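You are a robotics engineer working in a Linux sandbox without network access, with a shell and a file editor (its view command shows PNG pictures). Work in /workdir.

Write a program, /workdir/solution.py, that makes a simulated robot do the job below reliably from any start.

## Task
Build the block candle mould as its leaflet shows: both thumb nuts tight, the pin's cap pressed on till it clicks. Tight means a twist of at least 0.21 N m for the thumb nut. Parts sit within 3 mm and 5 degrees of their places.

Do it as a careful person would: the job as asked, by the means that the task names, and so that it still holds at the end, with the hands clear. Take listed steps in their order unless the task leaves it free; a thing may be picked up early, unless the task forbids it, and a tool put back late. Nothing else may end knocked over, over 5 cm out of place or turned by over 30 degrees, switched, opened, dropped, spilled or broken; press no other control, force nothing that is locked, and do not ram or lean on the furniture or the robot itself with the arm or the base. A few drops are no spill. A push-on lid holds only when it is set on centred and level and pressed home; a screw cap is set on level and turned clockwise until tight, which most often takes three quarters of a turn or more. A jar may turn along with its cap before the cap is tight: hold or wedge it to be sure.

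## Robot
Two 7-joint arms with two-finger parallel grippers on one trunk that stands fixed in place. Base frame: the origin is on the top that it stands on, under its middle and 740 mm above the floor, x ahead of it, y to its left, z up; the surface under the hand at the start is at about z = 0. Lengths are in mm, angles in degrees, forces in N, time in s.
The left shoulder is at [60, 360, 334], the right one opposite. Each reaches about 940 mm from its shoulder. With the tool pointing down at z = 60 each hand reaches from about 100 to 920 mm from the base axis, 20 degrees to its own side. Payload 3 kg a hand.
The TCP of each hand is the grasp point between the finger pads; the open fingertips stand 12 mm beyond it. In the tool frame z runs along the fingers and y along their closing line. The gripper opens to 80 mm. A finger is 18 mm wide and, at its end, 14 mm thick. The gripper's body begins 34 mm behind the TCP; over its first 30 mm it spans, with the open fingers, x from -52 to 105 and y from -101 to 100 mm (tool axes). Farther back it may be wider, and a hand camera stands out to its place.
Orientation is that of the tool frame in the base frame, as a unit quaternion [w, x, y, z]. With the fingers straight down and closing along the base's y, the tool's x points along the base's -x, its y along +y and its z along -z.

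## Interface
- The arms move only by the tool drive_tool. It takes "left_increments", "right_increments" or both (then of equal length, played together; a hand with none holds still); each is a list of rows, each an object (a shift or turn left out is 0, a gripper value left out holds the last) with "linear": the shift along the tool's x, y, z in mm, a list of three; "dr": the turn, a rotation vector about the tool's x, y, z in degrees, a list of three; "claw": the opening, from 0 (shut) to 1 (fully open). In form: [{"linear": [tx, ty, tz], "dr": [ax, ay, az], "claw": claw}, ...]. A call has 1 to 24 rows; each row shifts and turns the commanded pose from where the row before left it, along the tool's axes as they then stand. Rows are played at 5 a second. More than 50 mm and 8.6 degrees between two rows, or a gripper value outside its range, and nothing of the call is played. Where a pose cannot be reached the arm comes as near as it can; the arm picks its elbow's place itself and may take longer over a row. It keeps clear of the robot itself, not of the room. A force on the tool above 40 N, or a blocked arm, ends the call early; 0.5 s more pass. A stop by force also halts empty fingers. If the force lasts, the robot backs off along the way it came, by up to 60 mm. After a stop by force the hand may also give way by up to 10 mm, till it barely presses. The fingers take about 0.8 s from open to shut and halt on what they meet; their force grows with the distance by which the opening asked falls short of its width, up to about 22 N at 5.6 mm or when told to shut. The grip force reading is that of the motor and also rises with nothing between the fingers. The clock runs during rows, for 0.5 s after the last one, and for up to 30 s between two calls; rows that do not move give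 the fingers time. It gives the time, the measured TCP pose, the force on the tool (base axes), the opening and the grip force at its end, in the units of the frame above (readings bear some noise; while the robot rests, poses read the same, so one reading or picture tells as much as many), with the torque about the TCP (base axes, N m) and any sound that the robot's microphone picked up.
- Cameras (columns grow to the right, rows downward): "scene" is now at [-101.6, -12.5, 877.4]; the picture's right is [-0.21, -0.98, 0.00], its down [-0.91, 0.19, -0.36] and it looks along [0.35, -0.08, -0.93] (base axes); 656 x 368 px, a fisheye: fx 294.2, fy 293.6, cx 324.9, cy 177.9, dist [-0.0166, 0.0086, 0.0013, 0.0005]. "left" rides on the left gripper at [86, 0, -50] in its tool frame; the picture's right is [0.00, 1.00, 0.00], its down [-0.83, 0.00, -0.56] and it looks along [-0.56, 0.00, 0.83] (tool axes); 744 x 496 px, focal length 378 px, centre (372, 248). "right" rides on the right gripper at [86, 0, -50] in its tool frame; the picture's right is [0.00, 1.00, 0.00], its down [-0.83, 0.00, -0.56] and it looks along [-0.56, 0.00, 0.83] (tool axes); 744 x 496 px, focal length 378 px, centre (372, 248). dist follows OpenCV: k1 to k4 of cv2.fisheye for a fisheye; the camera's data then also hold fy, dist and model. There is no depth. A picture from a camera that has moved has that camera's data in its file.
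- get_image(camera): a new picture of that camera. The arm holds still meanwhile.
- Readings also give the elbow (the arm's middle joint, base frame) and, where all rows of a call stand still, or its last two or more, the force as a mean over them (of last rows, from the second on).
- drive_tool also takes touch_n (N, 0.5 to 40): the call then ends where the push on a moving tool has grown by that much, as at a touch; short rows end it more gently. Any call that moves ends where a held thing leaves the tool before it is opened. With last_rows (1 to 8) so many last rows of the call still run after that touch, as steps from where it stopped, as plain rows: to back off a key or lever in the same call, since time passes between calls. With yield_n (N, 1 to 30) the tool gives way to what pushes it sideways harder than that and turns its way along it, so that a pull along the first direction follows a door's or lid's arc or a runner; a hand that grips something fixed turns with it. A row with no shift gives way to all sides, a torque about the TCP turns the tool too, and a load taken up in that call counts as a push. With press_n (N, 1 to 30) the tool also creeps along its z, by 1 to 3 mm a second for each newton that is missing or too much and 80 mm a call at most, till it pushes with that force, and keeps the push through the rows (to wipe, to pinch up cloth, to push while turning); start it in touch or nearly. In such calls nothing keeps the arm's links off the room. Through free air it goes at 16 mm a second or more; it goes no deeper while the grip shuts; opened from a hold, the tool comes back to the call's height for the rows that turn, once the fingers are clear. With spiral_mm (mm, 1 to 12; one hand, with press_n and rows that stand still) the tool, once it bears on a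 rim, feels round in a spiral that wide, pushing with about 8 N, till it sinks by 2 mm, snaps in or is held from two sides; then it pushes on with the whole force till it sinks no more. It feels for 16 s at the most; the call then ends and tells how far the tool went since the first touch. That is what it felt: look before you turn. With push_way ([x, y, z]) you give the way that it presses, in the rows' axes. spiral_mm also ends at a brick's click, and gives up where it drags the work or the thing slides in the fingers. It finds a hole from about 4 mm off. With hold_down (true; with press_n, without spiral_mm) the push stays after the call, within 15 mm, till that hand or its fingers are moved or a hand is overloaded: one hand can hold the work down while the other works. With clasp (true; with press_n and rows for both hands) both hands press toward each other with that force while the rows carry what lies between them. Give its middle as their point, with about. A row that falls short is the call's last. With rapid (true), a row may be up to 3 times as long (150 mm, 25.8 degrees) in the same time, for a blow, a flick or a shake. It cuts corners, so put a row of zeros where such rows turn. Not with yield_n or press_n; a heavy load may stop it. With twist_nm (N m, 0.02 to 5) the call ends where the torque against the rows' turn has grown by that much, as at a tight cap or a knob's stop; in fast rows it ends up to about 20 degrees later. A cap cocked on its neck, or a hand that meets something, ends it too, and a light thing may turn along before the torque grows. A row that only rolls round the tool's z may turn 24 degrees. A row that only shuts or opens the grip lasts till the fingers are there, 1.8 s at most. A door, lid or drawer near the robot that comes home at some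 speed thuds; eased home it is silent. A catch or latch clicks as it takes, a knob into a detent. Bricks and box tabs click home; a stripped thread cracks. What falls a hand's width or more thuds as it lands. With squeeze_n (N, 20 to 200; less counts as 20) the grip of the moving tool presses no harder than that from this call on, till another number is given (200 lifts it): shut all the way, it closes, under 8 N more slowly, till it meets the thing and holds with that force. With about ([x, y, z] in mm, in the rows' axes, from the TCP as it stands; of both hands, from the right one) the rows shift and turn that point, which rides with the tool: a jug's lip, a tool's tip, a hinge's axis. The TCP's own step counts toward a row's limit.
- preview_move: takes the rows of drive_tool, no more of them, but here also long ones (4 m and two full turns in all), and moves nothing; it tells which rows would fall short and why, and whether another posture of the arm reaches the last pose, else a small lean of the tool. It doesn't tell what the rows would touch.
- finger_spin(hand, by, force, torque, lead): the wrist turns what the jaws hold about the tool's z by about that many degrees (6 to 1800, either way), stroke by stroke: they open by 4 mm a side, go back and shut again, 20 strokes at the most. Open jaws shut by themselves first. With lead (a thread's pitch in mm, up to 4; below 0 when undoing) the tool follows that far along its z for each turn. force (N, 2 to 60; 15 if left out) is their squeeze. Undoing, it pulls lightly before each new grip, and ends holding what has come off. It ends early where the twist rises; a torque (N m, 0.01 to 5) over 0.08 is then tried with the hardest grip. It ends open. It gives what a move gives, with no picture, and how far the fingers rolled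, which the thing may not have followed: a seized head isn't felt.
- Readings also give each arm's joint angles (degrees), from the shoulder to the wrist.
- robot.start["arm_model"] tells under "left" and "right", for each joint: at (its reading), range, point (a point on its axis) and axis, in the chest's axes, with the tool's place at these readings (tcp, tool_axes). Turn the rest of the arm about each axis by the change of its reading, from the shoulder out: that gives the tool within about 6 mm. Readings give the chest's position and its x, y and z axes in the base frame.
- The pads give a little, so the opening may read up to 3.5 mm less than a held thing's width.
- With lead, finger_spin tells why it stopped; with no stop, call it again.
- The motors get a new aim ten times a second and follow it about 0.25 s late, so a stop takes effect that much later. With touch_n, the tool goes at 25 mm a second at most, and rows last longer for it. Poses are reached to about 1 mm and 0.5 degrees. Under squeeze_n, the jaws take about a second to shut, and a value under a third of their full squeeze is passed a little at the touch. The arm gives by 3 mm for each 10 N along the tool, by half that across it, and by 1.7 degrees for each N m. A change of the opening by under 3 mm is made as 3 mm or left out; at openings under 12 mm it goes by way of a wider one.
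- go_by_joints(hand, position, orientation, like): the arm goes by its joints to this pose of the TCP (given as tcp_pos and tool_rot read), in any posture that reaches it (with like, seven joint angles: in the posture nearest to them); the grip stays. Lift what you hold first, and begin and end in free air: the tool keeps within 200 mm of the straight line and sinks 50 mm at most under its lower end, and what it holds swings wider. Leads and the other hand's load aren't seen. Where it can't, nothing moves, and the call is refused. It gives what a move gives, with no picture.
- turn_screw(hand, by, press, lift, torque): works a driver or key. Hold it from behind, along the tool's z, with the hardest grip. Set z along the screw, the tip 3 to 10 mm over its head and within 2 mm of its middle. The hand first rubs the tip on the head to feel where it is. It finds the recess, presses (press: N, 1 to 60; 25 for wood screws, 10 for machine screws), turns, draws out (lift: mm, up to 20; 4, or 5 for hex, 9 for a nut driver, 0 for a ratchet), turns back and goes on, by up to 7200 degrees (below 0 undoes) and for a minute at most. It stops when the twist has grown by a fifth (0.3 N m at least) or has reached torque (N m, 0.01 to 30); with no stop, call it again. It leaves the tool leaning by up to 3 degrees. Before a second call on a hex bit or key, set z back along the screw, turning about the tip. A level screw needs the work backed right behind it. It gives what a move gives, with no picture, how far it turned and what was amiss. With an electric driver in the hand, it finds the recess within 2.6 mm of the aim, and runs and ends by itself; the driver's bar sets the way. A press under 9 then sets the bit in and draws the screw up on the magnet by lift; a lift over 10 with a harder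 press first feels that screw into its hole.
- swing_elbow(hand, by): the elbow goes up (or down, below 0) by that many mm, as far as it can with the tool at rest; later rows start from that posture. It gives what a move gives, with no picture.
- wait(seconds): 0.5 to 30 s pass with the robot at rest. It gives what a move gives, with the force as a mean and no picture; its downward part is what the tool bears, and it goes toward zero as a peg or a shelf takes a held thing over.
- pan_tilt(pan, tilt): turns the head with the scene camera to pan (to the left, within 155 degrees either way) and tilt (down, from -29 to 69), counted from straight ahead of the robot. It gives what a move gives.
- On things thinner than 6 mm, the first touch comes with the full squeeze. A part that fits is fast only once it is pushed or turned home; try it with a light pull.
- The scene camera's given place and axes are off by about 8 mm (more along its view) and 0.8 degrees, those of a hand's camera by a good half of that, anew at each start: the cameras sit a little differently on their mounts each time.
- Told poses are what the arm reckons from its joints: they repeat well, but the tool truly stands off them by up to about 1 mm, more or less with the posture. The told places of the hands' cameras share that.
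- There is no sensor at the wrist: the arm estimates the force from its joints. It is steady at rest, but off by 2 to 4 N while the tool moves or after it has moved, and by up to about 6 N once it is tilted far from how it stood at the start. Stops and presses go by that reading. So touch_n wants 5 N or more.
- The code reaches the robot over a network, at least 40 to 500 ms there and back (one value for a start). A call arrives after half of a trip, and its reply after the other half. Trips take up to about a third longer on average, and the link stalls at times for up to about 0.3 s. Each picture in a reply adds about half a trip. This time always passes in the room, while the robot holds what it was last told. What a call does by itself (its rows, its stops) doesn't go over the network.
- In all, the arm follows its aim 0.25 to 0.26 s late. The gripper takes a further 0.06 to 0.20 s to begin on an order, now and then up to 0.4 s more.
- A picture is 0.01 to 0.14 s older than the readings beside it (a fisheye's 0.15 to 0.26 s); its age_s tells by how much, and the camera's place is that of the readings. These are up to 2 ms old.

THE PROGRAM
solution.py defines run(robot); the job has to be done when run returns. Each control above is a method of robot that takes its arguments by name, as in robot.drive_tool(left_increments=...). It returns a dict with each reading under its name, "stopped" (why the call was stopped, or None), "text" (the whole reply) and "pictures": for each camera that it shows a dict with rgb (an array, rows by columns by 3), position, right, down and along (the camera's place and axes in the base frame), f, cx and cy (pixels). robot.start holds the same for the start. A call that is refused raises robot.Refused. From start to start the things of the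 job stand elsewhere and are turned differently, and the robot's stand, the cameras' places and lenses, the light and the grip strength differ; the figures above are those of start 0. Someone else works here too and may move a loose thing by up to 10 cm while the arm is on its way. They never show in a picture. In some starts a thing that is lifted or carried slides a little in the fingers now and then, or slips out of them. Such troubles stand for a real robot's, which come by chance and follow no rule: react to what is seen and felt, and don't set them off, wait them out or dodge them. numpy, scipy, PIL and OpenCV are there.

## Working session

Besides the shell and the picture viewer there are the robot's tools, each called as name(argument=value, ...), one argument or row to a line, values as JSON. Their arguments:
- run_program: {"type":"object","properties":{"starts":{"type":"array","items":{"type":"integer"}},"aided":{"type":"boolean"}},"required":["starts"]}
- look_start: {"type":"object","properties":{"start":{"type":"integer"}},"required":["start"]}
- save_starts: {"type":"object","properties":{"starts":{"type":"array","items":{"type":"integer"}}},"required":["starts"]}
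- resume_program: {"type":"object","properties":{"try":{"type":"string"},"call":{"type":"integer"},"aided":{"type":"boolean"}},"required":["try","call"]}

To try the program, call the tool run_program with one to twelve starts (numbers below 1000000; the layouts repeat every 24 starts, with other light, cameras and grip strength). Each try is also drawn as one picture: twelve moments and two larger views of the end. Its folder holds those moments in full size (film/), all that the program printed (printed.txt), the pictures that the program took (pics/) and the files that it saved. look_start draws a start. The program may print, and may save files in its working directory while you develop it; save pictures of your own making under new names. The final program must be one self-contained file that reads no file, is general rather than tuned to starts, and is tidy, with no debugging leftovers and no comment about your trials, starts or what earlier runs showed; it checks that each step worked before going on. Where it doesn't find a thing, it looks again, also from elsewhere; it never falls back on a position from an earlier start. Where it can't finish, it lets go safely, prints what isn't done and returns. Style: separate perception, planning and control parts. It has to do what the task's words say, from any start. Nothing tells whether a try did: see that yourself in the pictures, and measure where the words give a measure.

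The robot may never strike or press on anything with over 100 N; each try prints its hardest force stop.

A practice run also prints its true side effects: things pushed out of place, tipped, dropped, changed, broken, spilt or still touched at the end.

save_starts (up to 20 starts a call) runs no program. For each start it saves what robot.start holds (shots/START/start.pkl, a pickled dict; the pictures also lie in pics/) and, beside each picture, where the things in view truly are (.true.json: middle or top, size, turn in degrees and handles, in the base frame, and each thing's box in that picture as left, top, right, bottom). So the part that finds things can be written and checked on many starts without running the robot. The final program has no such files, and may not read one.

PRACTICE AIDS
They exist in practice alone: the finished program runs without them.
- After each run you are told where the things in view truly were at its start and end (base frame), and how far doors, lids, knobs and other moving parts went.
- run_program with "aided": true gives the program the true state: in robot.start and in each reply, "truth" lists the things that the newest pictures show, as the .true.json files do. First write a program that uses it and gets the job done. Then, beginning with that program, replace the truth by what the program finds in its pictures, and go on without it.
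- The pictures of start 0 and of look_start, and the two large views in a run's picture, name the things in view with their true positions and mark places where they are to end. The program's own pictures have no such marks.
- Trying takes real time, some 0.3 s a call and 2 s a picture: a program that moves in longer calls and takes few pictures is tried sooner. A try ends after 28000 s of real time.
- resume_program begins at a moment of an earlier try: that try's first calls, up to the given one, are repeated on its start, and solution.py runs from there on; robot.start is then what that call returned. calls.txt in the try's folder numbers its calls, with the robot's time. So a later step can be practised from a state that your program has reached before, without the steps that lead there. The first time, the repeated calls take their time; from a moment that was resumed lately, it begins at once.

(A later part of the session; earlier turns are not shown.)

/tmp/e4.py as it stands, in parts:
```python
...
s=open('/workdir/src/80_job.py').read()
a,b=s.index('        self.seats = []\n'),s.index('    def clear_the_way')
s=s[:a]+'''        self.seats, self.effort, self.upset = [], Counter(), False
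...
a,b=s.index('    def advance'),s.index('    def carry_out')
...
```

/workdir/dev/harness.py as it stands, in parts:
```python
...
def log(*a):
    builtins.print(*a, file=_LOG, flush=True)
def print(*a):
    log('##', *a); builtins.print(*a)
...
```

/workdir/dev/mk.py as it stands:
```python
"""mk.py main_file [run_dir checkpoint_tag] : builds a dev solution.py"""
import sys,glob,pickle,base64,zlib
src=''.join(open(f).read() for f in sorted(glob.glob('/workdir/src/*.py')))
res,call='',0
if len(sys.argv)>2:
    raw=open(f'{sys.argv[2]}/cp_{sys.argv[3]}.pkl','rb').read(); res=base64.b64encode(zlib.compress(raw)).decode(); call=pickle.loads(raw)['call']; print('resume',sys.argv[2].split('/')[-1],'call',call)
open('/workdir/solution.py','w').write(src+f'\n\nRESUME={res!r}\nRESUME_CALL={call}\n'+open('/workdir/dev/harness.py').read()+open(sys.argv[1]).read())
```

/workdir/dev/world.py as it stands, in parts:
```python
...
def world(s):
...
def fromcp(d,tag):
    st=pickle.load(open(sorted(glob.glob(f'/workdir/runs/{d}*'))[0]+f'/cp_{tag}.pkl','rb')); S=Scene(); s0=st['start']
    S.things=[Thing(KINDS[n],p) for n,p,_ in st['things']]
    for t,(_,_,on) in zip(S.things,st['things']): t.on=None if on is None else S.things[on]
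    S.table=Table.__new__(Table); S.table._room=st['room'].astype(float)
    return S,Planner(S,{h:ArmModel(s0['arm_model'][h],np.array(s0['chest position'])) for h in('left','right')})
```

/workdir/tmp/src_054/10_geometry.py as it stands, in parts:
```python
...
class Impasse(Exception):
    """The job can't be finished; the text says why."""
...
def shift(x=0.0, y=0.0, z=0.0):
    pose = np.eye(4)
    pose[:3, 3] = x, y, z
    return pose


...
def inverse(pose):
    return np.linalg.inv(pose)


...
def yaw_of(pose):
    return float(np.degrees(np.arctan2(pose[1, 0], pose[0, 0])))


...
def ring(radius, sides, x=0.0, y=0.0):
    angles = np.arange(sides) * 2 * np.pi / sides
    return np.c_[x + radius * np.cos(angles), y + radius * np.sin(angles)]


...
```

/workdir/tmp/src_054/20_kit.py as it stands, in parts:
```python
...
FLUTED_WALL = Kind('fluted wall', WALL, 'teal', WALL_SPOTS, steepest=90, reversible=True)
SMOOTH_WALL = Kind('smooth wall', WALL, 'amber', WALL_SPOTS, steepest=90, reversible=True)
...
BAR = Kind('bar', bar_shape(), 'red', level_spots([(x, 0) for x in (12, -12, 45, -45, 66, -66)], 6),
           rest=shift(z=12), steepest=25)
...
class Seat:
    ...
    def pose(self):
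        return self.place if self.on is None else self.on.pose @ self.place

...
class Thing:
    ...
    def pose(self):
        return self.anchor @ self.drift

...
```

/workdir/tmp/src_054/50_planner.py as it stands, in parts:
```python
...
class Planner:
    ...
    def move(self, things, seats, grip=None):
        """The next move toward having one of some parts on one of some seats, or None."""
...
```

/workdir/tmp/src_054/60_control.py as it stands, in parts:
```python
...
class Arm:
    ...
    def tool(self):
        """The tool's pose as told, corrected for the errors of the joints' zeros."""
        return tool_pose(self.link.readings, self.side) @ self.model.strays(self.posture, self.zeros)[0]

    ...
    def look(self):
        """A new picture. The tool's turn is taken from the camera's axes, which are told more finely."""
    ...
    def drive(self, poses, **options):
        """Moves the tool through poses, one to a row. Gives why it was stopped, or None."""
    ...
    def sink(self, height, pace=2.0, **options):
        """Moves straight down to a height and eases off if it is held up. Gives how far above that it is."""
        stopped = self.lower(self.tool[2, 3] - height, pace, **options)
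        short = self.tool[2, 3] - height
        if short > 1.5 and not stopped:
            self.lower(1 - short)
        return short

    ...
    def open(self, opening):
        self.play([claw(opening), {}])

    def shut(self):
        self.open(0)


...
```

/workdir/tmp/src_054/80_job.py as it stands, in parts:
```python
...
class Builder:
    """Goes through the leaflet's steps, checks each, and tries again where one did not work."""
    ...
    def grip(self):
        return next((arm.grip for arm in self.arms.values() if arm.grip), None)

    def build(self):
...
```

```bash
cd /workdir; for d in runs/058*; do echo $d; grep -E "^EXP|  down" $d/log.txt | cut -c1-150 | tail -24; grep -n "above 40\|40 N\|stopped.*force on the tool [^c]" $d/log.txt | cut -c1-330; done
```

```text
runs/058_start114
  down -0.6
  down 5.5
  down 3.5
  down -0.2
EXP start [117.0, 126.0] -0.2 [('centring bar', [{'name': 'centring bar', 'centre': [256.0, -106.0, 122.0], 'size': [180.0, 18.0, 8.0], 'yaw': -119.0,
EXP A [1.5 0. ] [119.0, 127.0] 1.0 -> [119.0, 127.0] 0.9 [ 0.5  0.6 -0.9  0.1  0.1  0.1] [0.6 0.9 0.9] 1.5 17.1
EXP A [0.8 1.3] [119.0, 127.0] 1.2 -> [119.0, 127.0] 1.1 [ 0.3  0.8 -1.1  0.2 -0.3  0.3] [-0.7 -0.8  3. ] 1.5 17.5
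EXP A [-0.7  1.3] [119.0, 127.0] 0.9 -> [119.0, 127.0] 0.9 [ 0.5 -0.9 -0.8 -0.4  0.  -0.2] [-2.8 -6.2  2.7] 1.5 17.1
EXP A [-1.5  0. ] [119.0, 127.0] 0.7 -> [119.0, 127.0] 0.7 [ 0.6 -1.1 -0.7  0.   0.2 -0.3] [-0.5 -3.2  7. ] 1.5 17.5
EXP A [-0.8 -1.3] [118.0, 126.0] -0.1 -> [118.0, 126.0] -0.1 [-1.2 -0.5 -0.   0.   0.2  0.3] [-0.6 -0.7  1.7] 1.7 17.1
EXP A [ 0.8 -1.3] [119.0, 127.0] 0.6 -> [119.0, 127.0] 0.3 [-1.2  0.7 -0.4 -0.  -0.2 -0. ] [-1.5 -0.8 -0.3] 1.5 17.5
EXP B [1.5 0. ] [119.0, 127.0] 0.5 -> [118.0, 127.0] -0.2 [-0.8 -0.2  0.1 -0.  -0.2 -0.4] [-0.6 -0.8 -0.3] 3.5 17.5
EXP B [0.8 1.3] [119.0, 129.0] 0.9 -> [119.0, 129.0] 1.0 [ 0.9 -0.7 -0.9  0.3 -0.3  0. ] [-1.  -1.7  0.5] 3.9 17.5
EXP B [-0.7  1.3] [119.0, 127.0] 0.4 -> [117.0, 128.0] 0.3 [-1.3  0.7 -0.4 -0.   1.6  0.5] [ 1.2 -0.3  1.8] 14.6 17.5
EXP B [-1.5  0. ] [119.0, 128.0] 0.4 -> [118.0, 127.0] 0.1 [-0.  -1.2 -0.1 -0.  -0.2  0.3] [ 0.  -0.5  2.7] 3.7 17.1
EXP B [-0.8 -1.3] [119.0, 127.0] -0.3 -> [118.0, 128.0] -0.1 [-1.5 -0.8  0.1 -0.1  0.2  0.2] [ 1.5  0.1 -0.4] 5.5 17.5
EXP B [ 0.8 -1.3] [119.0, 127.0] 0.1 -> [119.0, 127.0] 0.3 [-1.3 -0.1 -0.3  0.1  0.1 -0.6] [-1.6  0.   0.7] 11.2 17.5
EXP C [1.5 0. ] [119.0, 127.0] -0.1 -> [119.0, 127.0] -0.1 [ 0.7  0.7  0.2  0.1  0.1 -0. ] [-1.3 -0.3 -0.3] 4.0 17.5
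EXP C [0.8 1.3] [119.0, 127.0] 0.1 -> [119.0, 127.0] -0.0 [ 0.7  0.4  0.1  0.1 -0.1 -0. ] [-3.  -4.5  2.6] 3.9 17.5
EXP C [-0.7  1.3] [119.0, 127.0] 0.2 -> [119.0, 127.0] -0.0 [ 0.6 -1.   0.1  0.1 -0.1 -0. ] [-3.  -3.9  2.7] 3.9 17.5
EXP C [-1.5  0. ] [119.0, 127.0] -0.1 -> [119.0, 127.0] -0.1 [-0.3 -1.2  0.1 -0.3  0.1 -0. ] [-0.7 -1.   1.8] 4.0 17.5
EXP C [-0.8 -1.3] [119.0, 127.0] -0.0 -> [119.0, 127.0] 0.1 [-1.1 -0.5 -0.1  0.2  0.1 -0. ] [ 0.3 -0.1  0.1] 4.0 17.1
EXP C [ 0.8 -1.3] [119.0, 127.0] -0.1 -> [119.0, 127.0] -0.1 [-0.6  0.9  0.1  0.2  0.1  0.2] [-3.   1.8  1.1] 4.0 17.5
EXP end [('centring bar', [{'name': 'centring bar', 'centre': [256.0, -107.0, 123.0], 'size': [180.0, 18.0, 8.0], 'yaw': -119.0, 'tilt': 0, 'foot_top_
788:477 890s drive r 2 {'press_n': 8, 'spiral_mm': 1.5, 'push_way': [-0.04561609259763179, -6.380130483434136e-06, 0.9989590442332551]} p [276.7 -66.9 129.3] z [0.02 0.04] F [-0.6 -0.8 -0.3] M [ 0.17 -0.19 -0.12] w 17.5  stopped in row 2 (right hand): the force on the tool passed its limit at 40 N (the readings are from after th
794:481 898s drive r 2 {'press_n': 8, 'spiral_mm': 1.5, 'push_way': [-0.04288108515811265, -0.0006907479428391923, 0.9990799444503639]} p [277.  -65.2 130.4] z [0.01 0.04] F [-1.  -1.7  0.5] M [ 0.   -0.08 -0.12] w 17.5  stopped in row 2 (right hand): the force on the tool passed its limit at 40 N (the readings are from after th
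800:485 917s drive r 2 {'press_n': 8, 'spiral_mm': 1.5, 'push_way': [-0.04324582689582246, -0.007825884091610898, 0.9990338102358103]} p [277.2 -67.8 129.8] z [0.04 0.07] F [ 1.2 -0.3  1.8] M [-0.18  0.15 -0.05] w 17.5  stopped in row 2 (right hand): the force on the tool passed its limit at 40 N (the readings are from after the
806:489 925s drive r 2 {'press_n': 8, 'spiral_mm': 1.5, 'push_way': [-0.05620652256324996, -0.0017203411106298525, 0.9984176817583962]} p [276.2 -65.8 129.5] z [0.02 0.04] F [ 0.  -0.5  2.7] M [ 0.04 -0.1  -0.14] w 17.1  stopped in row 2 (right hand): the force on the tool passed its limit at 40 N (the readings are from after th
813:493 935s drive r 2 {'press_n': 8, 'spiral_mm': 1.5, 'push_way': [-0.044585027651074104, -0.0016935895840638378, 0.9990041576808748]} p [275.8 -67.2 129.3] z [0.03 0.04] F [ 1.5  0.1 -0.4] M [ 0.11  0.07 -0.03] w 17.5  stopped in row 2 (right hand): the force on the tool passed its limit at 40 N (the readings are from after t
runs/058_start117
  down -0.2
  down -0.1
  down 0.1
  down -0.9
EXP start [117.0, 125.0] -0.9 [('centring bar', [{'name': 'centring bar', 'centre': [349.0, -392.0, 121.0], 'size': [180.0, 18.0, 8.0], 'yaw': 0.0, 't
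EXP A [1.5 0. ] [119.0, 127.0] 1.2 -> [119.0, 127.0] 1.2 [ 1.   0.2 -1.2  0.  -0.1 -0. ] [0.6 0.3 2.8] 1.5 17.4
EXP A [0.8 1.3] [119.0, 127.0] 0.9 -> [119.0, 127.0] 0.9 [ 1.  -1.6 -0.9  0.   0.  -0. ] [ 0.6  1.4 -0.3] 1.5 17.4
EXP A [-0.7  1.3] [119.0, 127.0] 0.8 -> [117.0, 125.0] -1.1 [-0.6 -1.   1.1 -0.   0.   0. ] [0.6 1.  2.7] 1.7 17.4
EXP A [-1.5  0. ] [119.0, 127.0] 0.5 -> [117.0, 125.0] -1.0 [-0.5 -0.1  1.  -0.   0.   0.1] [0.9 0.9 3.3] 1.7 17.4
EXP A [-0.8 -1.3] [119.0, 127.0] 0.8 -> [119.0, 127.0] 0.8 [-0.9  0.6 -0.8 -0.   0.   0.1] [2.6 2.1 2.1] 1.6 17.4
EXP A [ 0.8 -1.3] [119.0, 127.0] 0.7 -> [117.0, 127.0] 0.3 [ 0.6  0.4 -0.3  0.2  0.3 -0. ] [0.5 4.6 2.5] 1.6 17.4
EXP B [1.5 0. ] [119.0, 127.0] 0.7 -> [117.0, 126.0] -0.7 [-0.5 -0.1  0.7 -0.1 -0.3  0. ] [0.6 0.5 1.2] 2.7 17.4
EXP B [0.8 1.3] [119.0, 127.0] 0.4 -> [117.0, 126.0] -0.9 [-0.8 -0.3  0.9  0.1  0.5 -0. ] [0.6 0.7 1.2] 4.2 17.4
EXP B [-0.7  1.3] [119.0, 127.0] 0.3 -> [117.0, 126.0] -0.9 [-0.5  0.2  0.9  0.1  0.1  1. ] [ 3.5 -0.9  8.5] 17.4 17.4
EXP B [-1.5  0. ] [118.0, 126.0] -0.8 -> [117.0, 126.0] -1.0 [-0.9 -0.8  1.   0.  -0.2  1.1] [ 1.8 -1.8  2. ] 15.3 17.5
EXP B [-0.8 -1.3] [119.0, 127.0] 0.4 -> [117.0, 126.0] -1.1 [-0.8  0.2  1.1 -0.   0.2  0.9] [1.6 5.6 8.3] 17.2 17.4
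EXP B [ 0.8 -1.3] [119.0, 127.0] 0.4 -> [117.0, 127.0] -1.1 [ 0.8 -0.7  1.1 -0.  -0.1 -1.3] [-0.2  1.1  2.2] 12.2 17.4
EXP C [1.5 0. ] [119.0, 128.0] 0.5 -> [119.0, 127.0] 0.3 [ 1.1  0.5 -0.3 -0.1 -0.1  0. ] [-1.   0.5  1.6] 4.0 17.4
EXP C [0.8 1.3] [119.0, 127.0] 0.4 -> [119.0, 127.0] 0.3 [ 1.1 -1.4 -0.3 -0.2 -0.1  0. ] [ 0.1 -2.9  0.4] 4.0 17.4
EXP C [-0.7  1.3] [119.0, 128.0] 0.7 -> [119.0, 128.0] 0.6 [-0.8 -1.4 -0.6  0.5  0.3 -0. ] [ 0.6 -2.1 -0.4] 3.9 17.4
EXP C [-1.5  0. ] [119.0, 128.0] 0.2 -> [119.0, 128.0] 0.4 [-0.7 -0.8 -0.4 -0.2 -0.2  0. ] [ 3.9 -0.2 -1.8] 3.9 17.4
EXP C [-0.8 -1.3] [119.0, 127.0] -0.0 -> [118.0, 127.0] -0.3 [-0.7  0.4  0.3  0.2  0.2 -0. ] [ 3.6  1.3 -0.8] 3.9 17.4
EXP C [ 0.8 -1.3] [119.0, 127.0] 0.3 -> [119.0, 127.0] 0.2 [ 0.5  0.6 -0.2  0.1 -0.1 -0.1] [0.2 4.4 2.2] 4.0 17.4
EXP end [('centring bar', [{'name': 'centring bar', 'centre': [349.0, -393.0, 123.0], 'size': [180.0, 18.0, 8.0], 'yaw': 0.0, 'tilt': 0, 'foot_top_z':
843:490 963s drive r 2 {'press_n': 8, 'spiral_mm': 1.5, 'push_way': [0.005398376746998891, 0.0027880338945872885, 0.9999815420274021]} p [ 393.3 -391.6  129.7] z [-0.01 -0.  ] F [0.6 0.5 1.2] M [-0.29 -0.07  0.01] w 17.4  stopped in row 2 (right hand): the force on the tool passed its limit at 40 N (the readings are from after t
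849:494 972s drive r 2 {'press_n': 8, 'spiral_mm': 1.5, 'push_way': [-0.0006029505391656252, 0.002769422122493976, 0.9999959833678107]} p [ 393.  -391.4  129.5] z [0.01 0.  ] F [0.6 0.7 1.2] M [-0.29  0.05  0.05] w 17.4  stopped in row 2 (right hand): the force on the tool passed its limit at 40 N (the readings are from after th
runs/058_start217
  down -0.2
  down 0.3
  down 0.1
  down 1.8
EXP start [119.0, 128.0] 1.8 [('centring bar', [{'name': 'centring bar', 'centre': [382.0, -415.0, 123.0], 'size': [180.0, 18.0, 8.0], 'yaw': -43.0, '
EXP A [1.5 0. ] [119.0, 129.0] 2.1 -> [119.0, 128.0] 1.8 [-0.4 -0.5 -1.8 -0.  -0.1  0.1] [-2.9  3.   1.9] 1.3 17.1
EXP A [0.8 1.3] [119.0, 127.0] 1.8 -> [119.0, 127.0] 1.8 [-0.  -1.3 -1.8 -0.1  0.2  0.1] [-2.4 -0.6  1.3] 1.7 17.1
EXP A [-0.7  1.3] [119.0, 127.0] 1.5 -> [119.0, 127.0] 1.5 [-0.2 -0.9 -1.5 -0.1  0.2  0.1] [-0.5 -0.8  1.1] 1.5 17.1
EXP A [-1.5  0. ] [118.0, 128.0] 1.4 -> [117.0, 127.0] 0.2 [-1.2  0.3 -0.1  0.  -0.3 -0.4] [-0.6 -1.3  1.9] 1.9 17.4
EXP A [-0.8 -1.3] [119.0, 127.0] 1.8 -> [119.0, 127.0] 1.9 [-0.3  0.4 -1.9  0.3  0.4 -0.1] [3.  2.7 2.5] 1.6 17.1
EXP A [ 0.8 -1.3] [119.0, 129.0] 1.8 -> [119.0, 128.0] 1.8 [-0.1  0.4 -1.8 -0.1 -0.3  0. ] [0.  5.3 1.2] 1.5 17.1
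EXP B [1.5 0. ] [119.0, 128.0] 1.6 -> [117.0, 125.0] -0.4 [-0.5 -1.6  0.5 -1.1  0.2  0.7] [ -9.5 -10.8   7.6] 17.0 17.1
EXP B [0.8 1.3] [117.0, 127.0] 0.6 -> [117.0, 125.0] -0.3 [-2.1  0.3  0.5  0.3  0.3  0.5] [ 1.  -0.5 -0.3] 8.1 17.4
EXP B [-0.7  1.3] [117.0, 125.0] -0.2 -> [117.0, 125.0] -0.4 [-0.9  0.   0.5  0.2  0.5 -0.4] [ 2.4 -0.1  7.4] 17.3 17.4
EXP B [-1.5  0. ] [117.0, 127.0] 0.3 -> [117.0, 125.0] -0.2 [-1.4 -1.4  0.4 -0.4 -0.2  0.5] [-1.  -0.2  0.1] 5.0 17.1
EXP B [-0.8 -1.3] [119.0, 127.0] 1.5 -> [117.0, 125.0] -0.4 [-1.8 -1.3  0.6 -0.4  0.5  0.6] [-0.4 -1.9  0.1] 6.7 17.1
EXP B [ 0.8 -1.3] [119.0, 129.0] 1.8 -> [117.0, 125.0] -0.4 [-0.7  0.3  0.5  0.4  1.   1. ] [5.9 3.7 8.6] 17.1 17.1
EXP C [1.5 0. ] [117.0, 127.0] 0.1 -> [117.0, 126.0] -0.1 [-0.6  0.5  0.2 -0.1 -0.3 -0.2] [ 1.7  2.  -1. ] 3.9 17.4
EXP C [0.8 1.3] [117.0, 126.0] -0.3 -> [117.0, 126.0] -0.3 [-0.3 -0.5  0.3 -0.2 -0.2 -0.2] [ 0.  -1.2  1.5] 3.9 17.1
EXP C [-0.7  1.3] [117.0, 125.0] -0.2 -> [117.0, 125.0] -0.3 [-1.1 -0.5  0.4 -0.1  0.1 -0.1] [ 0.1 -1.1  2. ] 3.9 17.1
EXP C [-1.5  0. ] [118.0, 128.0] 1.2 -> [118.0, 127.0] 1.1 [-1.1  0.5 -1.   0.1 -0.3 -0. ] [ 2.   0.5 -1.7] 3.9 17.1
EXP C [-0.8 -1.3] [119.0, 128.0] 2.4 -> [119.0, 128.0] 2.1 [-0.2  0.4 -2.1  0.1  0.5  0.1] [ 6.7  5.9 -2.9] 4.0 17.1
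EXP C [ 0.8 -1.3] [119.0, 131.0] 2.3 -> [119.0, 130.0] 2.3 [ 0.   0.4 -2.3 -0.2 -0.5  0. ] [-0.1  8.2  0.2] 3.9 17.1
EXP end [('centring bar', [{'name': 'centring bar', 'centre': [382.0, -415.0, 125.0], 'size': [180.0, 18.0, 8.0], 'yaw': -43.0, 'tilt': 178, 'foot_top
```

```bash
cd /workdir && cat > dev/m_bar.py <<'EOF'
def _bar(n='centring bar'):
    t = [t for k, t in _TRUTH if t['name'] == n]
    return t[-1]['foot_top_z'] if t else None
def _base():
    t = [t for k, t in _TRUTH if t['name'] == 'mould base'][-1]
    return t['centre'], t['yaw']
def jog(arm, gap, over, times):
    start = shift(z=1) @ arm.tool
    sways = [side * step for side in (1, -1, 1)[:times] for step in (gap - 2, gap - 0.7, gap, gap + over / 2, gap + over, gap + over)]
    return arm.drive([start @ shift(y=sway) for sway in (*sways, 0, 0)])
_let_go = Builder.let_go
def let_go(self, arm, move):
    if move.seat.kind is BAR and move.seat.on:
        level = (move.seat.pose @ move.twin @ inverse(arm.grip.pose))[2, 3]
        home = shift(z=level - arm.tool[2, 3]) @ arm.tool
        log('EXP start', _bar(), round(arm.tool[2, 3] - level, 1), _base())
        for k in range(18):
            off = ring(1.3, 6)[k % 6]
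            arm.drive([shift(z=3) @ home, shift(z=5) @ home, shift(*off, 5) @ home, shift(*off, 5) @ home])
            arm.sink(level - 3, 1.5, touch_n=7)
            before, left = _bar(), arm.tool[2, 3] - level
            arm.open(26)
            opened, t = _bar(), self.link.readings['clock']
            over, times = ((1.3, 2), (1.3, 3), (2.0, 3))[k // 6]
            stopped = jog(arm, 4, over, times)
            log('EXP', over, times, off.round(1), before, round(left, 1), 'open', opened, '->', _bar(), round(self.link.readings['clock'] - t, 1), _base(), _bar('top frame'), stopped)
            arm.drive([shift(z=2) @ home, home, home])
            arm.shut()
            arm.look()
        _let_go(self, arm, move)
        raise Impasse('done')
    _let_go(self, arm, move)
Builder.let_go = let_go
def dev_main(b, st):
    b.build()
_steps = leaflet_steps
def leaflet_steps(base):
    return [s for s in _steps(base) if s.kind not in (FLUTED_WALL, SMOOTH_WALL)]
EOF
python3 dev/mk.py dev/m_bar.py
cat > tmp/t117.py <<'EOF'
exec(open('/workdir/dev/world.py').read())
import time
S,P=fromcp('056_start117','t13')
for t in S.things: print(t.kind.name, t.pose[:3,3].round(), round(yaw_of(t.pose)))
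EOF
OMP_NUM_THREADS=1 python3 tmp/t117.py; grep -n "MOVE cap" -A200 runs/056_start117/log.txt | grep -v "track\|image" | cut -c1-200 | grep -v "^[0-9]*-[0-9]* [0-9]*s " | head -30
```

```text
base [ 350. -391.    0.] 0
rack [ 352. -223.    0.] -85
cap [ 315. -482.    0.] 0
rest [ 405. -622.    0.] 94
leaflet [509. 191.   0.] -90
leaflet [ 525. -360.    0.] -93
pad [ 350. -391.   17.] 0
pin [ 350. -392.   26.] 0
post [ 314. -428.    7.] 0
post [ 386. -427.    7.] 0
post [ 386. -355.    7.] 0
post [ 314. -356.    7.] 0
fluted wall [ 386. -391.   21.] 90
fluted wall [ 314. -391.   21.] -89
smooth wall [ 350. -427.   21.] 0
smooth wall [ 349. -355.   21.] -179
frame [ 350. -391.  107.] 0
bar [ 350. -392.  117.] 0
nut [ 272. -392.  127.] 0
nut [ 428. -391.  125.] 0
1601:MOVE cap right at [ 0.    0.   16.68] lean 25 drop 0 cost 3.0 to [ 349.54 -392.42  136.39] base
1605-926 preview_move every row is in reach
1618-  gripped 16.6
1622-## Trouble: the right hand was stopped: stopped in row 9 (right hand): the held thing left the tool; the commanded pose is now the measured one.
1623-## The cap is no longer in the fingers.
1667-  SEEK cap [ 501.4 -389.5    0.9   -1.    -5.6   66.7] 0.9 None [0.84, 0.84, 0.87, 0.9]
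1668-## The cap is found 167 mm from where it was thought to be, tilted by 0 degrees.
1675-## Trouble: neither arm has a way to take the cap to its place.
1686-## Trouble: neither arm has a way to take the cap to its place.
1697-## Trouble: neither arm has a way to take the cap to its place.
1698-## Giving up: one step has failed too often.
1700-## Not done: the cap is not in its place.
1701-cpu 279 wall 2758 clock 1991
```

run_program(
  starts=[217,117,114],
  aided=true,
)

```text
start 217: the program ran to its end; ended at 942 s after 539 calls; force stops 0; side effects: none; picture: runs/059_start217/film.png
truly, at the start (base frame, mm): mould base middle [382.0, -413.0, 69.0], turned -43.0 degrees; wick pin middle [378.0, -266.0, 64.0], turned 88.0 degrees; corner post middle [407.0, -165.0, 55.0], turned -92.0 degrees; corner post middle [405.0, -215.0, 55.0], turned -92.0 degrees; corner post middle [357.0, -163.0, 55.0], turned -92.0 degrees; corner post middle [355.0, -213.0, 55.0], turned -92.0 degrees; fluted mould wall middle [306.0, -186.0, 48.0], turned -92.0 degrees; fluted mould wall middle [268.0, -184.0, 48.0], turned -92.0 degrees; smooth mould wall middle [230.0, -183.0, 48.0], turned -92.0 degrees; smooth mould wall middle [192.0, -181.0, 48.0], turned -92.0 degrees; top frame middle [410.0, -628.0, 17.0], turned -88.0 degrees; centring bar middle [322.0, -631.0, 16.0], turned -88.0 degrees; frame rest middle [384.0, -629.0, 6.0], turned -88.0 degrees; mould leaflet middle [630.0, -443.0, 133.0], turned -87.0 degrees; white interlocking candle middle [405.0, -52.0, 17.0], turned -85.0 degrees; puzzle leaflet middle [604.0, 190.0, 133.0], turned -90.0 degrees
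truly, at the end (base frame, mm): mould base middle [382.0, -413.0, 69.0], turned -43.0 degrees; mould pad middle [382.0, -414.0, 24.0], turned 47.0 degrees; wick pin middle [381.0, -413.0, 85.0], turned 47.0 degrees; corner post middle [433.0, -412.0, 57.0], turned -43.0 degrees; corner post middle [381.0, -363.0, 57.0], turned -44.0 degrees; corner post middle [383.0, -464.0, 57.0], turned -43.0 degrees; corner post middle [331.0, -415.0, 57.0], turned 137.0 degrees; fluted mould wall middle [306.0, -186.0, 48.0], turned -92.0 degrees; fluted mould wall middle [268.0, -184.0, 48.0], turned -92.0 degrees; smooth mould wall middle [230.0, -183.0, 48.0], turned -92.0 degrees; smooth mould wall middle [192.0, -181.0, 48.0], turned -92.0 degrees; top frame middle [382.0, -414.0, 112.0], turned 137.0 degrees; centring bar middle [382.0, -415.0, 121.0], turned -43.0 degrees; thumb nut middle [273.0, -584.0, 7.0], turned 79.0 degrees; thumb nut middle [206.0, -608.0, 7.0], turned -65.0 degrees; pin cap middle [226.0, -550.0, 8.0], turned 4.0 degrees
truly, parts that move: light switch rocker turns from -7 (shut) to 7 (open) degrees: 7 at the start, 7 to 7 on the way, 7 at the end
Trouble: there is no free way for the right arm.
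Trouble: there is no free way for the right arm.
Giving up: done.
Not done: the bar is not in its place, the nut is not in its place, the nut is not in its place, the cap is not in its place.

start 117: the program ran to its end; ended at 1118 s after 591 calls; force stops 0; side effects: none; picture: runs/059_start117/film.png
truly, at the start (base frame, mm): mould base middle [349.0, -392.0, 69.0], turned -180.0 degrees; wick pin middle [435.0, -266.0, 64.0], turned 95.0 degrees; corner post middle [450.0, -162.0, 55.0], turned -85.0 degrees; corner post middle [455.0, -212.0, 55.0], turned -85.0 degrees; corner post middle [400.0, -167.0, 55.0], turned -85.0 degrees; corner post middle [405.0, -217.0, 55.0], turned -85.0 degrees; fluted mould wall middle [353.0, -197.0, 48.0], turned -85.0 degrees; fluted mould wall middle [315.0, -200.0, 48.0], turned -85.0 degrees; smooth mould wall middle [277.0, -204.0, 48.0], turned -85.0 degrees; smooth mould wall middle [240.0, -207.0, 48.0], turned -85.0 degrees; top frame middle [430.0, -621.0, 17.0], turned -86.0 degrees; centring bar middle [343.0, -628.0, 16.0], turned -86.0 degrees; pin cap middle [313.0, -483.0, 8.0], turned -157.0 degrees; mould leaflet middle [614.0, -367.0, 133.0], turned -95.0 degrees; puzzle leaflet middle [604.0, 190.0, 133.0], turned -90.0 degrees; parts block middle [352.0, -223.0, 9.0], turned -85.0 degrees
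truly, at the end (base frame, mm): mould base middle [349.0, -392.0, 69.0], turned -180.0 degrees; mould pad middle [350.0, -392.0, 24.0], turned 90.0 degrees; wick pin middle [350.0, -391.0, 85.0], turned 105.0 degrees; corner post middle [386.0, -427.0, 57.0], turned -90.0 degrees; corner post middle [313.0, -428.0, 57.0], turned -179.0 degrees; corner post middle [385.0, -355.0, 57.0], turned -90.0 degrees; corner post middle [313.0, -356.0, 57.0], turned -180.0 degrees; fluted mould wall middle [353.0, -197.0, 48.0], turned -85.0 degrees; fluted mould wall middle [315.0, -200.0, 48.0], turned -85.0 degrees; smooth mould wall middle [277.0, -204.0, 48.0], turned -85.0 degrees; smooth mould wall middle [239.0, -207.0, 48.0], turned -85.0 degrees; top frame middle [350.0, -391.0, 112.0], turned 0.0 degrees; centring bar middle [349.0, -392.0, 122.0], turned 1.0 degrees; thumb nut middle [39.0, -569.0, 7.0], turned -52.0 degrees; thumb nut middle [278.0, -554.0, 7.0], turned 72.0 degrees; pin cap middle [313.0, -483.0, 8.0], turned -157.0 degrees
truly, parts that move: light switch rocker turns from -7 (shut) to 7 (open) degrees: 7 at the start, 7 to 7 on the way, 7 at the end
Trouble: the right arm was stopped: stopped (right hand): the held thing left the tool; the commanded pose is now the measured one.
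The post is no longer in the fingers.
The post is found 46 mm from where it was thought to be, tilted by 90 degrees.
Giving up: done.
Not done: the bar is not in its place, the nut is not in its place, the nut is not in its place, the cap is not in its place.

start 114: the program ran to its end; ended at 1121 s after 602 calls; force stops 0; side effects: none; picture: runs/059_start114/film.png
truly, at the start (base frame, mm): mould base middle [255.0, -106.0, 69.0], turned 61.0 degrees; mould pad middle [417.0, -164.0, 7.0], turned 3.0 degrees; corner post middle [348.0, 162.0, 55.0], turned -96.0 degrees; corner post middle [342.0, 112.0, 55.0], turned -96.0 degrees; corner post middle [298.0, 167.0, 55.0], turned -96.0 degrees; corner post middle [293.0, 117.0, 55.0], turned -96.0 degrees; fluted mould wall middle [246.0, 147.0, 48.0], turned -96.0 degrees; fluted mould wall middle [208.0, 151.0, 48.0], turned -96.0 degrees; smooth mould wall middle [170.0, 155.0, 48.0], turned -96.0 degrees; smooth mould wall middle [132.0, 159.0, 48.0], turned -96.0 degrees; top frame middle [405.0, -340.0, 17.0], turned -99.0 degrees; centring bar middle [318.0, -326.0, 16.0], turned -99.0 degrees; thumb nut middle [169.0, -251.0, 7.0], turned 92.0 degrees; pin cap middle [440.0, -68.0, 8.0], turned -111.0 degrees; puzzle leaflet middle [604.0, 490.0, 133.0], turned -90.0 degrees; frame rest middle [379.0, -336.0, 6.0], turned -99.0 degrees
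truly, at the end (base frame, mm): mould base middle [255.0, -106.0, 69.0], turned 61.0 degrees; mould pad middle [256.0, -107.0, 24.0], turned -119.0 degrees; wick pin middle [256.0, -107.0, 85.0], turned 166.0 degrees; corner post middle [304.0, -92.0, 57.0], turned -29.0 degrees; corner post middle [270.0, -155.0, 57.0], turned 151.0 degrees; corner post middle [207.0, -120.0, 57.0], turned -119.0 degrees; corner post middle [241.0, -57.0, 57.0], turned -29.0 degrees; fluted mould wall middle [246.0, 147.0, 48.0], turned -96.0 degrees; fluted mould wall middle [208.0, 151.0, 48.0], turned -96.0 degrees; smooth mould wall middle [170.0, 155.0, 48.0], turned -96.0 degrees; smooth mould wall middle [132.0, 159.0, 48.0], turned -96.0 degrees; top frame middle [256.0, -106.0, 112.0], turned -119.0 degrees; centring bar middle [255.0, -107.0, 123.0], turned -119.0 degrees; thumb nut middle [499.0, -440.0, 7.0], turned 11.0 degrees; thumb nut middle [209.0, -375.0, 7.0], turned -28.0 degrees
truly, parts that move: light switch rocker turns from -7 (shut) to 7 (open) degrees: 7 at the start, 7 to 7 on the way, 7 at the end
Trouble: the right hand was stopped: stopped in row 5 (right hand): the held thing left the tool; the commanded pose is now the measured one.
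The bar is no longer in the fingers.
The bar is found 58 mm from where it was thought to be, tilted by 6 degrees.
Giving up: done.
Not done: the bar is not in its place, the nut is not in its place, the nut is not in its place, the cap is not in its place.
```

```bash
cd /workdir; for d in runs/059*; do echo $d; grep -E "^EXP|  sits" $d/log.txt | cut -c1-150 | tail -20; done; grep -n "no free way" -B8 -A4 runs/059_start217/log.txt | grep -v track | cut -c1-200
```

```text
runs/059_start114
EXP start [117.0, 125.0] -0.7 ([255.0, -106.0, 69.0], 61.0)
EXP 1.3 2 [1.3 0. ] [119.0, 127.0] 1.2 open [117.0, 125.0] -> [117.0, 125.0] 3.7 ([255.0, -106.0, 69.0], 61.0) [107.0, 117.0] None
EXP 1.3 2 [0.7 1.1] [117.0, 125.0] 0.1 open [117.0, 125.0] -> [117.0, 125.0] 3.6 ([255.0, -106.0, 69.0], 61.0) [107.0, 117.0] None
EXP 1.3 2 [-0.6  1.1] [119.0, 127.0] 2.2 open [119.0, 127.0] -> [119.0, 127.0] 3.6 ([255.0, -106.0, 69.0], 61.0) [107.0, 117.0] None
EXP 1.3 2 [-1.3  0. ] [119.0, 127.0] -0.0 open [117.0, 125.0] -> [117.0, 125.0] 3.6 ([255.0, -106.0, 69.0], 61.0) [107.0, 117.0] None
EXP 1.3 2 [-0.7 -1.1] [117.0, 125.0] 0.4 open [117.0, 125.0] -> [117.0, 125.0] 3.6 ([255.0, -106.0, 69.0], 61.0) [107.0, 117.0] None
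EXP 1.3 2 [ 0.7 -1.1] [119.0, 127.0] 2.0 open [117.0, 125.0] -> [117.0, 125.0] 3.6 ([255.0, -106.0, 69.0], 61.0) [107.0, 117.0] None
EXP 1.3 3 [1.3 0. ] [119.0, 127.0] 2.3 open [117.0, 125.0] -> [117.0, 125.0] 4.8 ([255.0, -106.0, 69.0], 61.0) [107.0, 117.0] None
EXP 1.3 3 [0.7 1.1] [119.0, 129.0] 2.9 open [119.0, 127.0] -> [119.0, 127.0] 4.8 ([255.0, -106.0, 69.0], 61.0) [107.0, 117.0] None
EXP 1.3 3 [-0.6  1.1] [119.0, 127.0] -0.0 open [119.0, 127.0] -> [119.0, 127.0] 4.8 ([255.0, -106.0, 69.0], 61.0) [107.0, 117.0] None
EXP 1.3 3 [-1.3  0. ] [117.0, 125.0] -2.2 open [117.0, 125.0] -> [117.0, 125.0] 4.8 ([255.0, -106.0, 69.0], 61.0) [107.0, 117.0] None
EXP 1.3 3 [-0.7 -1.1] [117.0, 125.0] -0.2 open [117.0, 125.0] -> [117.0, 125.0] 4.8 ([255.0, -106.0, 69.0], 61.0) [107.0, 117.0] None
EXP 1.3 3 [ 0.7 -1.1] [119.0, 127.0] 1.9 open [119.0, 127.0] -> [119.0, 127.0] 4.8 ([255.0, -106.0, 69.0], 61.0) [107.0, 117.0] None
EXP 2.0 3 [1.3 0. ] [117.0, 127.0] -0.2 open [117.0, 127.0] -> [117.0, 125.0] 4.8 ([255.0, -106.0, 69.0], 61.0) [107.0, 117.0] None
EXP 2.0 3 [0.7 1.1] [117.0, 125.0] 0.8 open [117.0, 125.0] -> [117.0, 125.0] 4.8 ([255.0, -106.0, 69.0], 61.0) [107.0, 117.0] None
EXP 2.0 3 [-0.6  1.1] [119.0, 127.0] 2.2 open [119.0, 127.0] -> [119.0, 127.0] 4.8 ([255.0, -106.0, 69.0], 61.0) [107.0, 117.0] None
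EXP 2.0 3 [-1.3  0. ] [117.0, 127.0] -0.4 open [117.0, 127.0] -> [117.0, 125.0] 4.8 ([255.0, -106.0, 69.0], 61.0) [107.0, 117.0] None
EXP 2.0 3 [-0.7 -1.1] [119.0, 127.0] 2.6 open [119.0, 127.0] -> [117.0, 125.0] 4.8 ([255.0, -106.0, 69.0], 61.0) [107.0, 117.0] None
EXP 2.0 3 [ 0.7 -1.1] [119.0, 127.0] 1.6 open [119.0, 127.0] -> [119.0, 127.0] 4.7 ([255.0, -106.0, 69.0], 61.0) [107.0, 117.0] None
  sits [-0.23 -0.47  0.45 -0.03 -0.39 -0.01]
runs/059_start117
EXP start [117.0, 127.0] -0.2 ([349.0, -392.0, 69.0], -180.0)
EXP 1.3 2 [1.3 0. ] [119.0, 129.0] 1.5 open [119.0, 127.0] -> [119.0, 127.0] 3.6 ([349.0, -392.0, 69.0], -180.0) [107.0, 117.0] None
EXP 1.3 2 [0.7 1.1] [119.0, 127.0] 0.4 open [119.0, 127.0] -> [119.0, 127.0] 3.6 ([349.0, -392.0, 69.0], -180.0) [107.0, 117.0] None
EXP 1.3 2 [-0.6  1.1] [118.0, 128.0] 0.2 open [117.0, 125.0] -> [117.0, 125.0] 3.5 ([349.0, -392.0, 69.0], -180.0) [107.0, 117.0] None
EXP 1.3 2 [-1.3  0. ] [119.0, 127.0] 2.0 open [117.0, 125.0] -> [117.0, 125.0] 3.6 ([349.0, -392.0, 69.0], -180.0) [107.0, 117.0] None
EXP 1.3 2 [-0.7 -1.1] [119.0, 127.0] 1.9 open [119.0, 127.0] -> [119.0, 127.0] 3.5 ([349.0, -392.0, 69.0], -180.0) [107.0, 117.0] None
EXP 1.3 2 [ 0.7 -1.1] [119.0, 127.0] -0.1 open [119.0, 127.0] -> [119.0, 127.0] 3.6 ([349.0, -392.0, 69.0], -180.0) [107.0, 117.0] None
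EXP 1.3 3 [1.3 0. ] [119.0, 127.0] -0.2 open [119.0, 127.0] -> [117.0, 125.0] 4.8 ([349.0, -392.0, 69.0], -180.0) [107.0, 117.0] None
EXP 1.3 3 [0.7 1.1] [118.0, 127.0] 1.9 open [117.0, 125.0] -> [117.0, 125.0] 4.8 ([349.0, -392.0, 69.0], -180.0) [107.0, 117.0] None
EXP 1.3 3 [-0.6  1.1] [117.0, 125.0] 0.2 open [117.0, 125.0] -> [117.0, 125.0] 4.8 ([349.0, -392.0, 69.0], -180.0) [107.0, 117.0] None
EXP 1.3 3 [-1.3  0. ] [117.0, 125.0] 0.8 open [117.0, 125.0] -> [117.0, 125.0] 4.7 ([349.0, -392.0, 69.0], -180.0) [107.0, 117.0] None
EXP 1.3 3 [-0.7 -1.1] [119.0, 127.0] 2.3 open [119.0, 127.0] -> [119.0, 127.0] 4.8 ([349.0, -392.0, 69.0], -180.0) [107.0, 117.0] None
EXP 1.3 3 [ 0.7 -1.1] [119.0, 127.0] 0.5 open [119.0, 127.0] -> [119.0, 127.0] 4.8 ([349.0, -392.0, 69.0], -180.0) [107.0, 117.0] None
EXP 2.0 3 [1.3 0. ] [118.0, 127.0] 0.4 open [117.0, 127.0] -> [117.0, 125.0] 4.7 ([349.0, -392.0, 69.0], -180.0) [107.0, 117.0] None
EXP 2.0 3 [0.7 1.1] [118.0, 127.0] 2.0 open [117.0, 127.0] -> [117.0, 125.0] 4.7 ([349.0, -392.0, 69.0], -180.0) [107.0, 117.0] None
EXP 2.0 3 [-0.6  1.1] [117.0, 126.0] 0.9 open [117.0, 125.0] -> [117.0, 125.0] 4.8 ([349.0, -392.0, 69.0], -180.0) [107.0, 117.0] None
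EXP 2.0 3 [-1.3  0. ] [118.0, 127.0] 1.7 open [117.0, 125.0] -> [117.0, 125.0] 4.8 ([349.0, -392.0, 69.0], -180.0) [107.0, 117.0] None
EXP 2.0 3 [-0.7 -1.1] [119.0, 127.0] 2.1 open [117.0, 127.0] -> [117.0, 127.0] 4.8 ([349.0, -392.0, 69.0], -180.0) [107.0, 117.0] None
EXP 2.0 3 [ 0.7 -1.1] [117.0, 127.0] -0.0 open [117.0, 127.0] -> [117.0, 127.0] 4.8 ([349.0, -392.0, 69.0], -180.0) [107.0, 117.0] None
  sits [-0.47 -0.17  0.66  0.04 -0.02  0.33]
runs/059_start217
EXP start [117.0, 127.0] 0.5 ([382.0, -413.0, 69.0], -43.0)
EXP 1.3 2 [1.3 0. ] [119.0, 127.0] 1.8 open [119.0, 127.0] -> [119.0, 127.0] 3.5 ([382.0, -413.0, 69.0], -43.0) [107.0, 117.0] None
EXP 1.3 2 [0.7 1.1] [117.0, 125.0] -2.1 open [117.0, 125.0] -> [117.0, 125.0] 3.5 ([382.0, -413.0, 69.0], -43.0) [107.0, 117.0] None
EXP 1.3 2 [-0.6  1.1] [117.0, 125.0] 0.6 open [117.0, 125.0] -> [117.0, 125.0] 3.5 ([382.0, -413.0, 69.0], -43.0) [107.0, 117.0] None
EXP 1.3 2 [-1.3  0. ] [119.0, 127.0] 1.8 open [119.0, 127.0] -> [119.0, 127.0] 3.5 ([382.0, -413.0, 69.0], -43.0) [107.0, 117.0] None
EXP 1.3 2 [-0.7 -1.1] [119.0, 127.0] 0.4 open [117.0, 125.0] -> [117.0, 125.0] 3.5 ([382.0, -413.0, 69.0], -43.0) [107.0, 117.0] None
EXP 1.3 2 [ 0.7 -1.1] [119.0, 127.0] 1.7 open [117.0, 125.0] -> [117.0, 125.0] 3.5 ([382.0, -413.0, 69.0], -43.0) [107.0, 117.0] None
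EXP 1.3 3 [1.3 0. ] [117.0, 125.0] -0.0 open [117.0, 125.0] -> [117.0, 125.0] 4.7 ([382.0, -413.0, 69.0], -43.0) [107.0, 117.0] None
EXP 1.3 3 [0.7 1.1] [117.0, 125.0] 0.4 open [117.0, 125.0] -> [117.0, 125.0] 4.7 ([382.0, -413.0, 69.0], -43.0) [107.0, 117.0] None
EXP 1.3 3 [-0.6  1.1] [119.0, 127.0] 2.8 open [119.0, 127.0] -> [119.0, 127.0] 4.7 ([382.0, -413.0, 69.0], -43.0) [107.0, 117.0] None
EXP 1.3 3 [-1.3  0. ] [120.0, 130.0] 1.9 open [119.0, 127.0] -> [119.0, 127.0] 4.9 ([382.0, -413.0, 69.0], -43.0) [107.0, 117.0] None
EXP 1.3 3 [-0.7 -1.1] [119.0, 127.0] -0.0 open [119.0, 127.0] -> [117.0, 125.0] 4.7 ([382.0, -413.0, 69.0], -43.0) [107.0, 117.0] None
EXP 1.3 3 [ 0.7 -1.1] [117.0, 127.0] 1.3 open [117.0, 127.0] -> [117.0, 125.0] 4.7 ([382.0, -413.0, 69.0], -43.0) [107.0, 117.0] None
EXP 2.0 3 [1.3 0. ] [117.0, 125.0] -0.4 open [117.0, 125.0] -> [117.0, 125.0] 4.7 ([382.0, -413.0, 69.0], -43.0) [107.0, 117.0] None
EXP 2.0 3 [0.7 1.1] [119.0, 127.0] 2.1 open [119.0, 127.0] -> [117.0, 125.0] 4.7 ([382.0, -413.0, 69.0], -43.0) [107.0, 117.0] None
EXP 2.0 3 [-0.6  1.1] [119.0, 127.0] 1.9 open [119.0, 127.0] -> [117.0, 125.0] 4.7 ([382.0, -413.0, 69.0], -43.0) [107.0, 117.0] None
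EXP 2.0 3 [-1.3  0. ] [120.0, 130.0] 4.0 open [119.0, 127.0] -> [119.0, 127.0] 4.7 ([382.0, -413.0, 69.0], -43.0) [107.0, 117.0] None
EXP 2.0 3 [-0.7 -1.1] [117.0, 126.0] -1.9 open [117.0, 125.0] -> [117.0, 125.0] 4.7 ([382.0, -413.0, 69.0], -43.0) [107.0, 117.0] None
EXP 2.0 3 [ 0.7 -1.1] [119.0, 127.0] 1.8 open [119.0, 127.0] -> [117.0, 125.0] 4.7 ([382.0, -413.0, 69.0], -43.0) [107.0, 117.0] None
  sits [-0.88  0.78  0.09 -0.02  0.17  0.02]
214-  gripped 18.0
215-134 233s drive r 6  p [ 407.1 -165.5  118.6] z [-0. -0.] F [ 0.5 -2.8 -2.6] M [ 0.14 -0.04  0.13] w 18.0   
216-135 234s drive r 5  p [ 406.2 -165.1  159.1] z [-0. -0.] F [-0.1 -1.3 -2.8] M [ 0.07 -0.08 -0.14] w 18.0   
217-136 237s drive r 10  p [ 407.7 -163.2  329. ] z [-0.   -0.01] F [ 0.1 -0.8 -2.9] M [0.17 0.02 0.09] w 18.0 [ 145   49 -124  142   39   75   89]  
218-137 238s drive r 2  p [ 406.6 -165.4  329.6] z [-0. -0.] F [-0.4 -0.9 -1. ] M [0.08 0.06 0.01] w 18.0   
219-138 image right
221-  SLID [-0.5   0.31  0.21 -0.14 -0.16  0.29]
222:## Trouble: there is no free way for the right arm.
223-MOVE post right at [ 0.  0. 89.] lean 0 drop 0 cost 1.8 to [ 433.46 -411.66    7.09] base
224:## Trouble: there is no free way for the right arm.
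225-MOVE post right at [ 0.  0. 89.] lean 0 drop 0 cost 3.0 to [ 433.46 -411.66    7.09] base
226-139 261s go_by r 0  p [ 429.5 -241.3  533.6] z [-0.51 -0.66] F [-0.3 -1.5 -0.1] M [ 0.2  -0.09 -0.14] w 18.0 [110  17 -89  92 -21 132  54]  
227-140 263s go_by r 0  p [ 448.3 -129.1  465.2] z [-0.47 -0.54] F [ 0.  -2.6 -3.8] M [ 0.15  0.12 -0.2 ] w 18.0 [ 65  13 -33  85  -8 128  46]  
228-141 266s go_by r 0  p [413.  -26.5 509. ] z [-0.45 -0.26] F [ 1.  -1.5  0.2] M [ 0.28 -0.09 -0.1 ] w 18.0 [ 26  10  17  78   4 123  36]  
```

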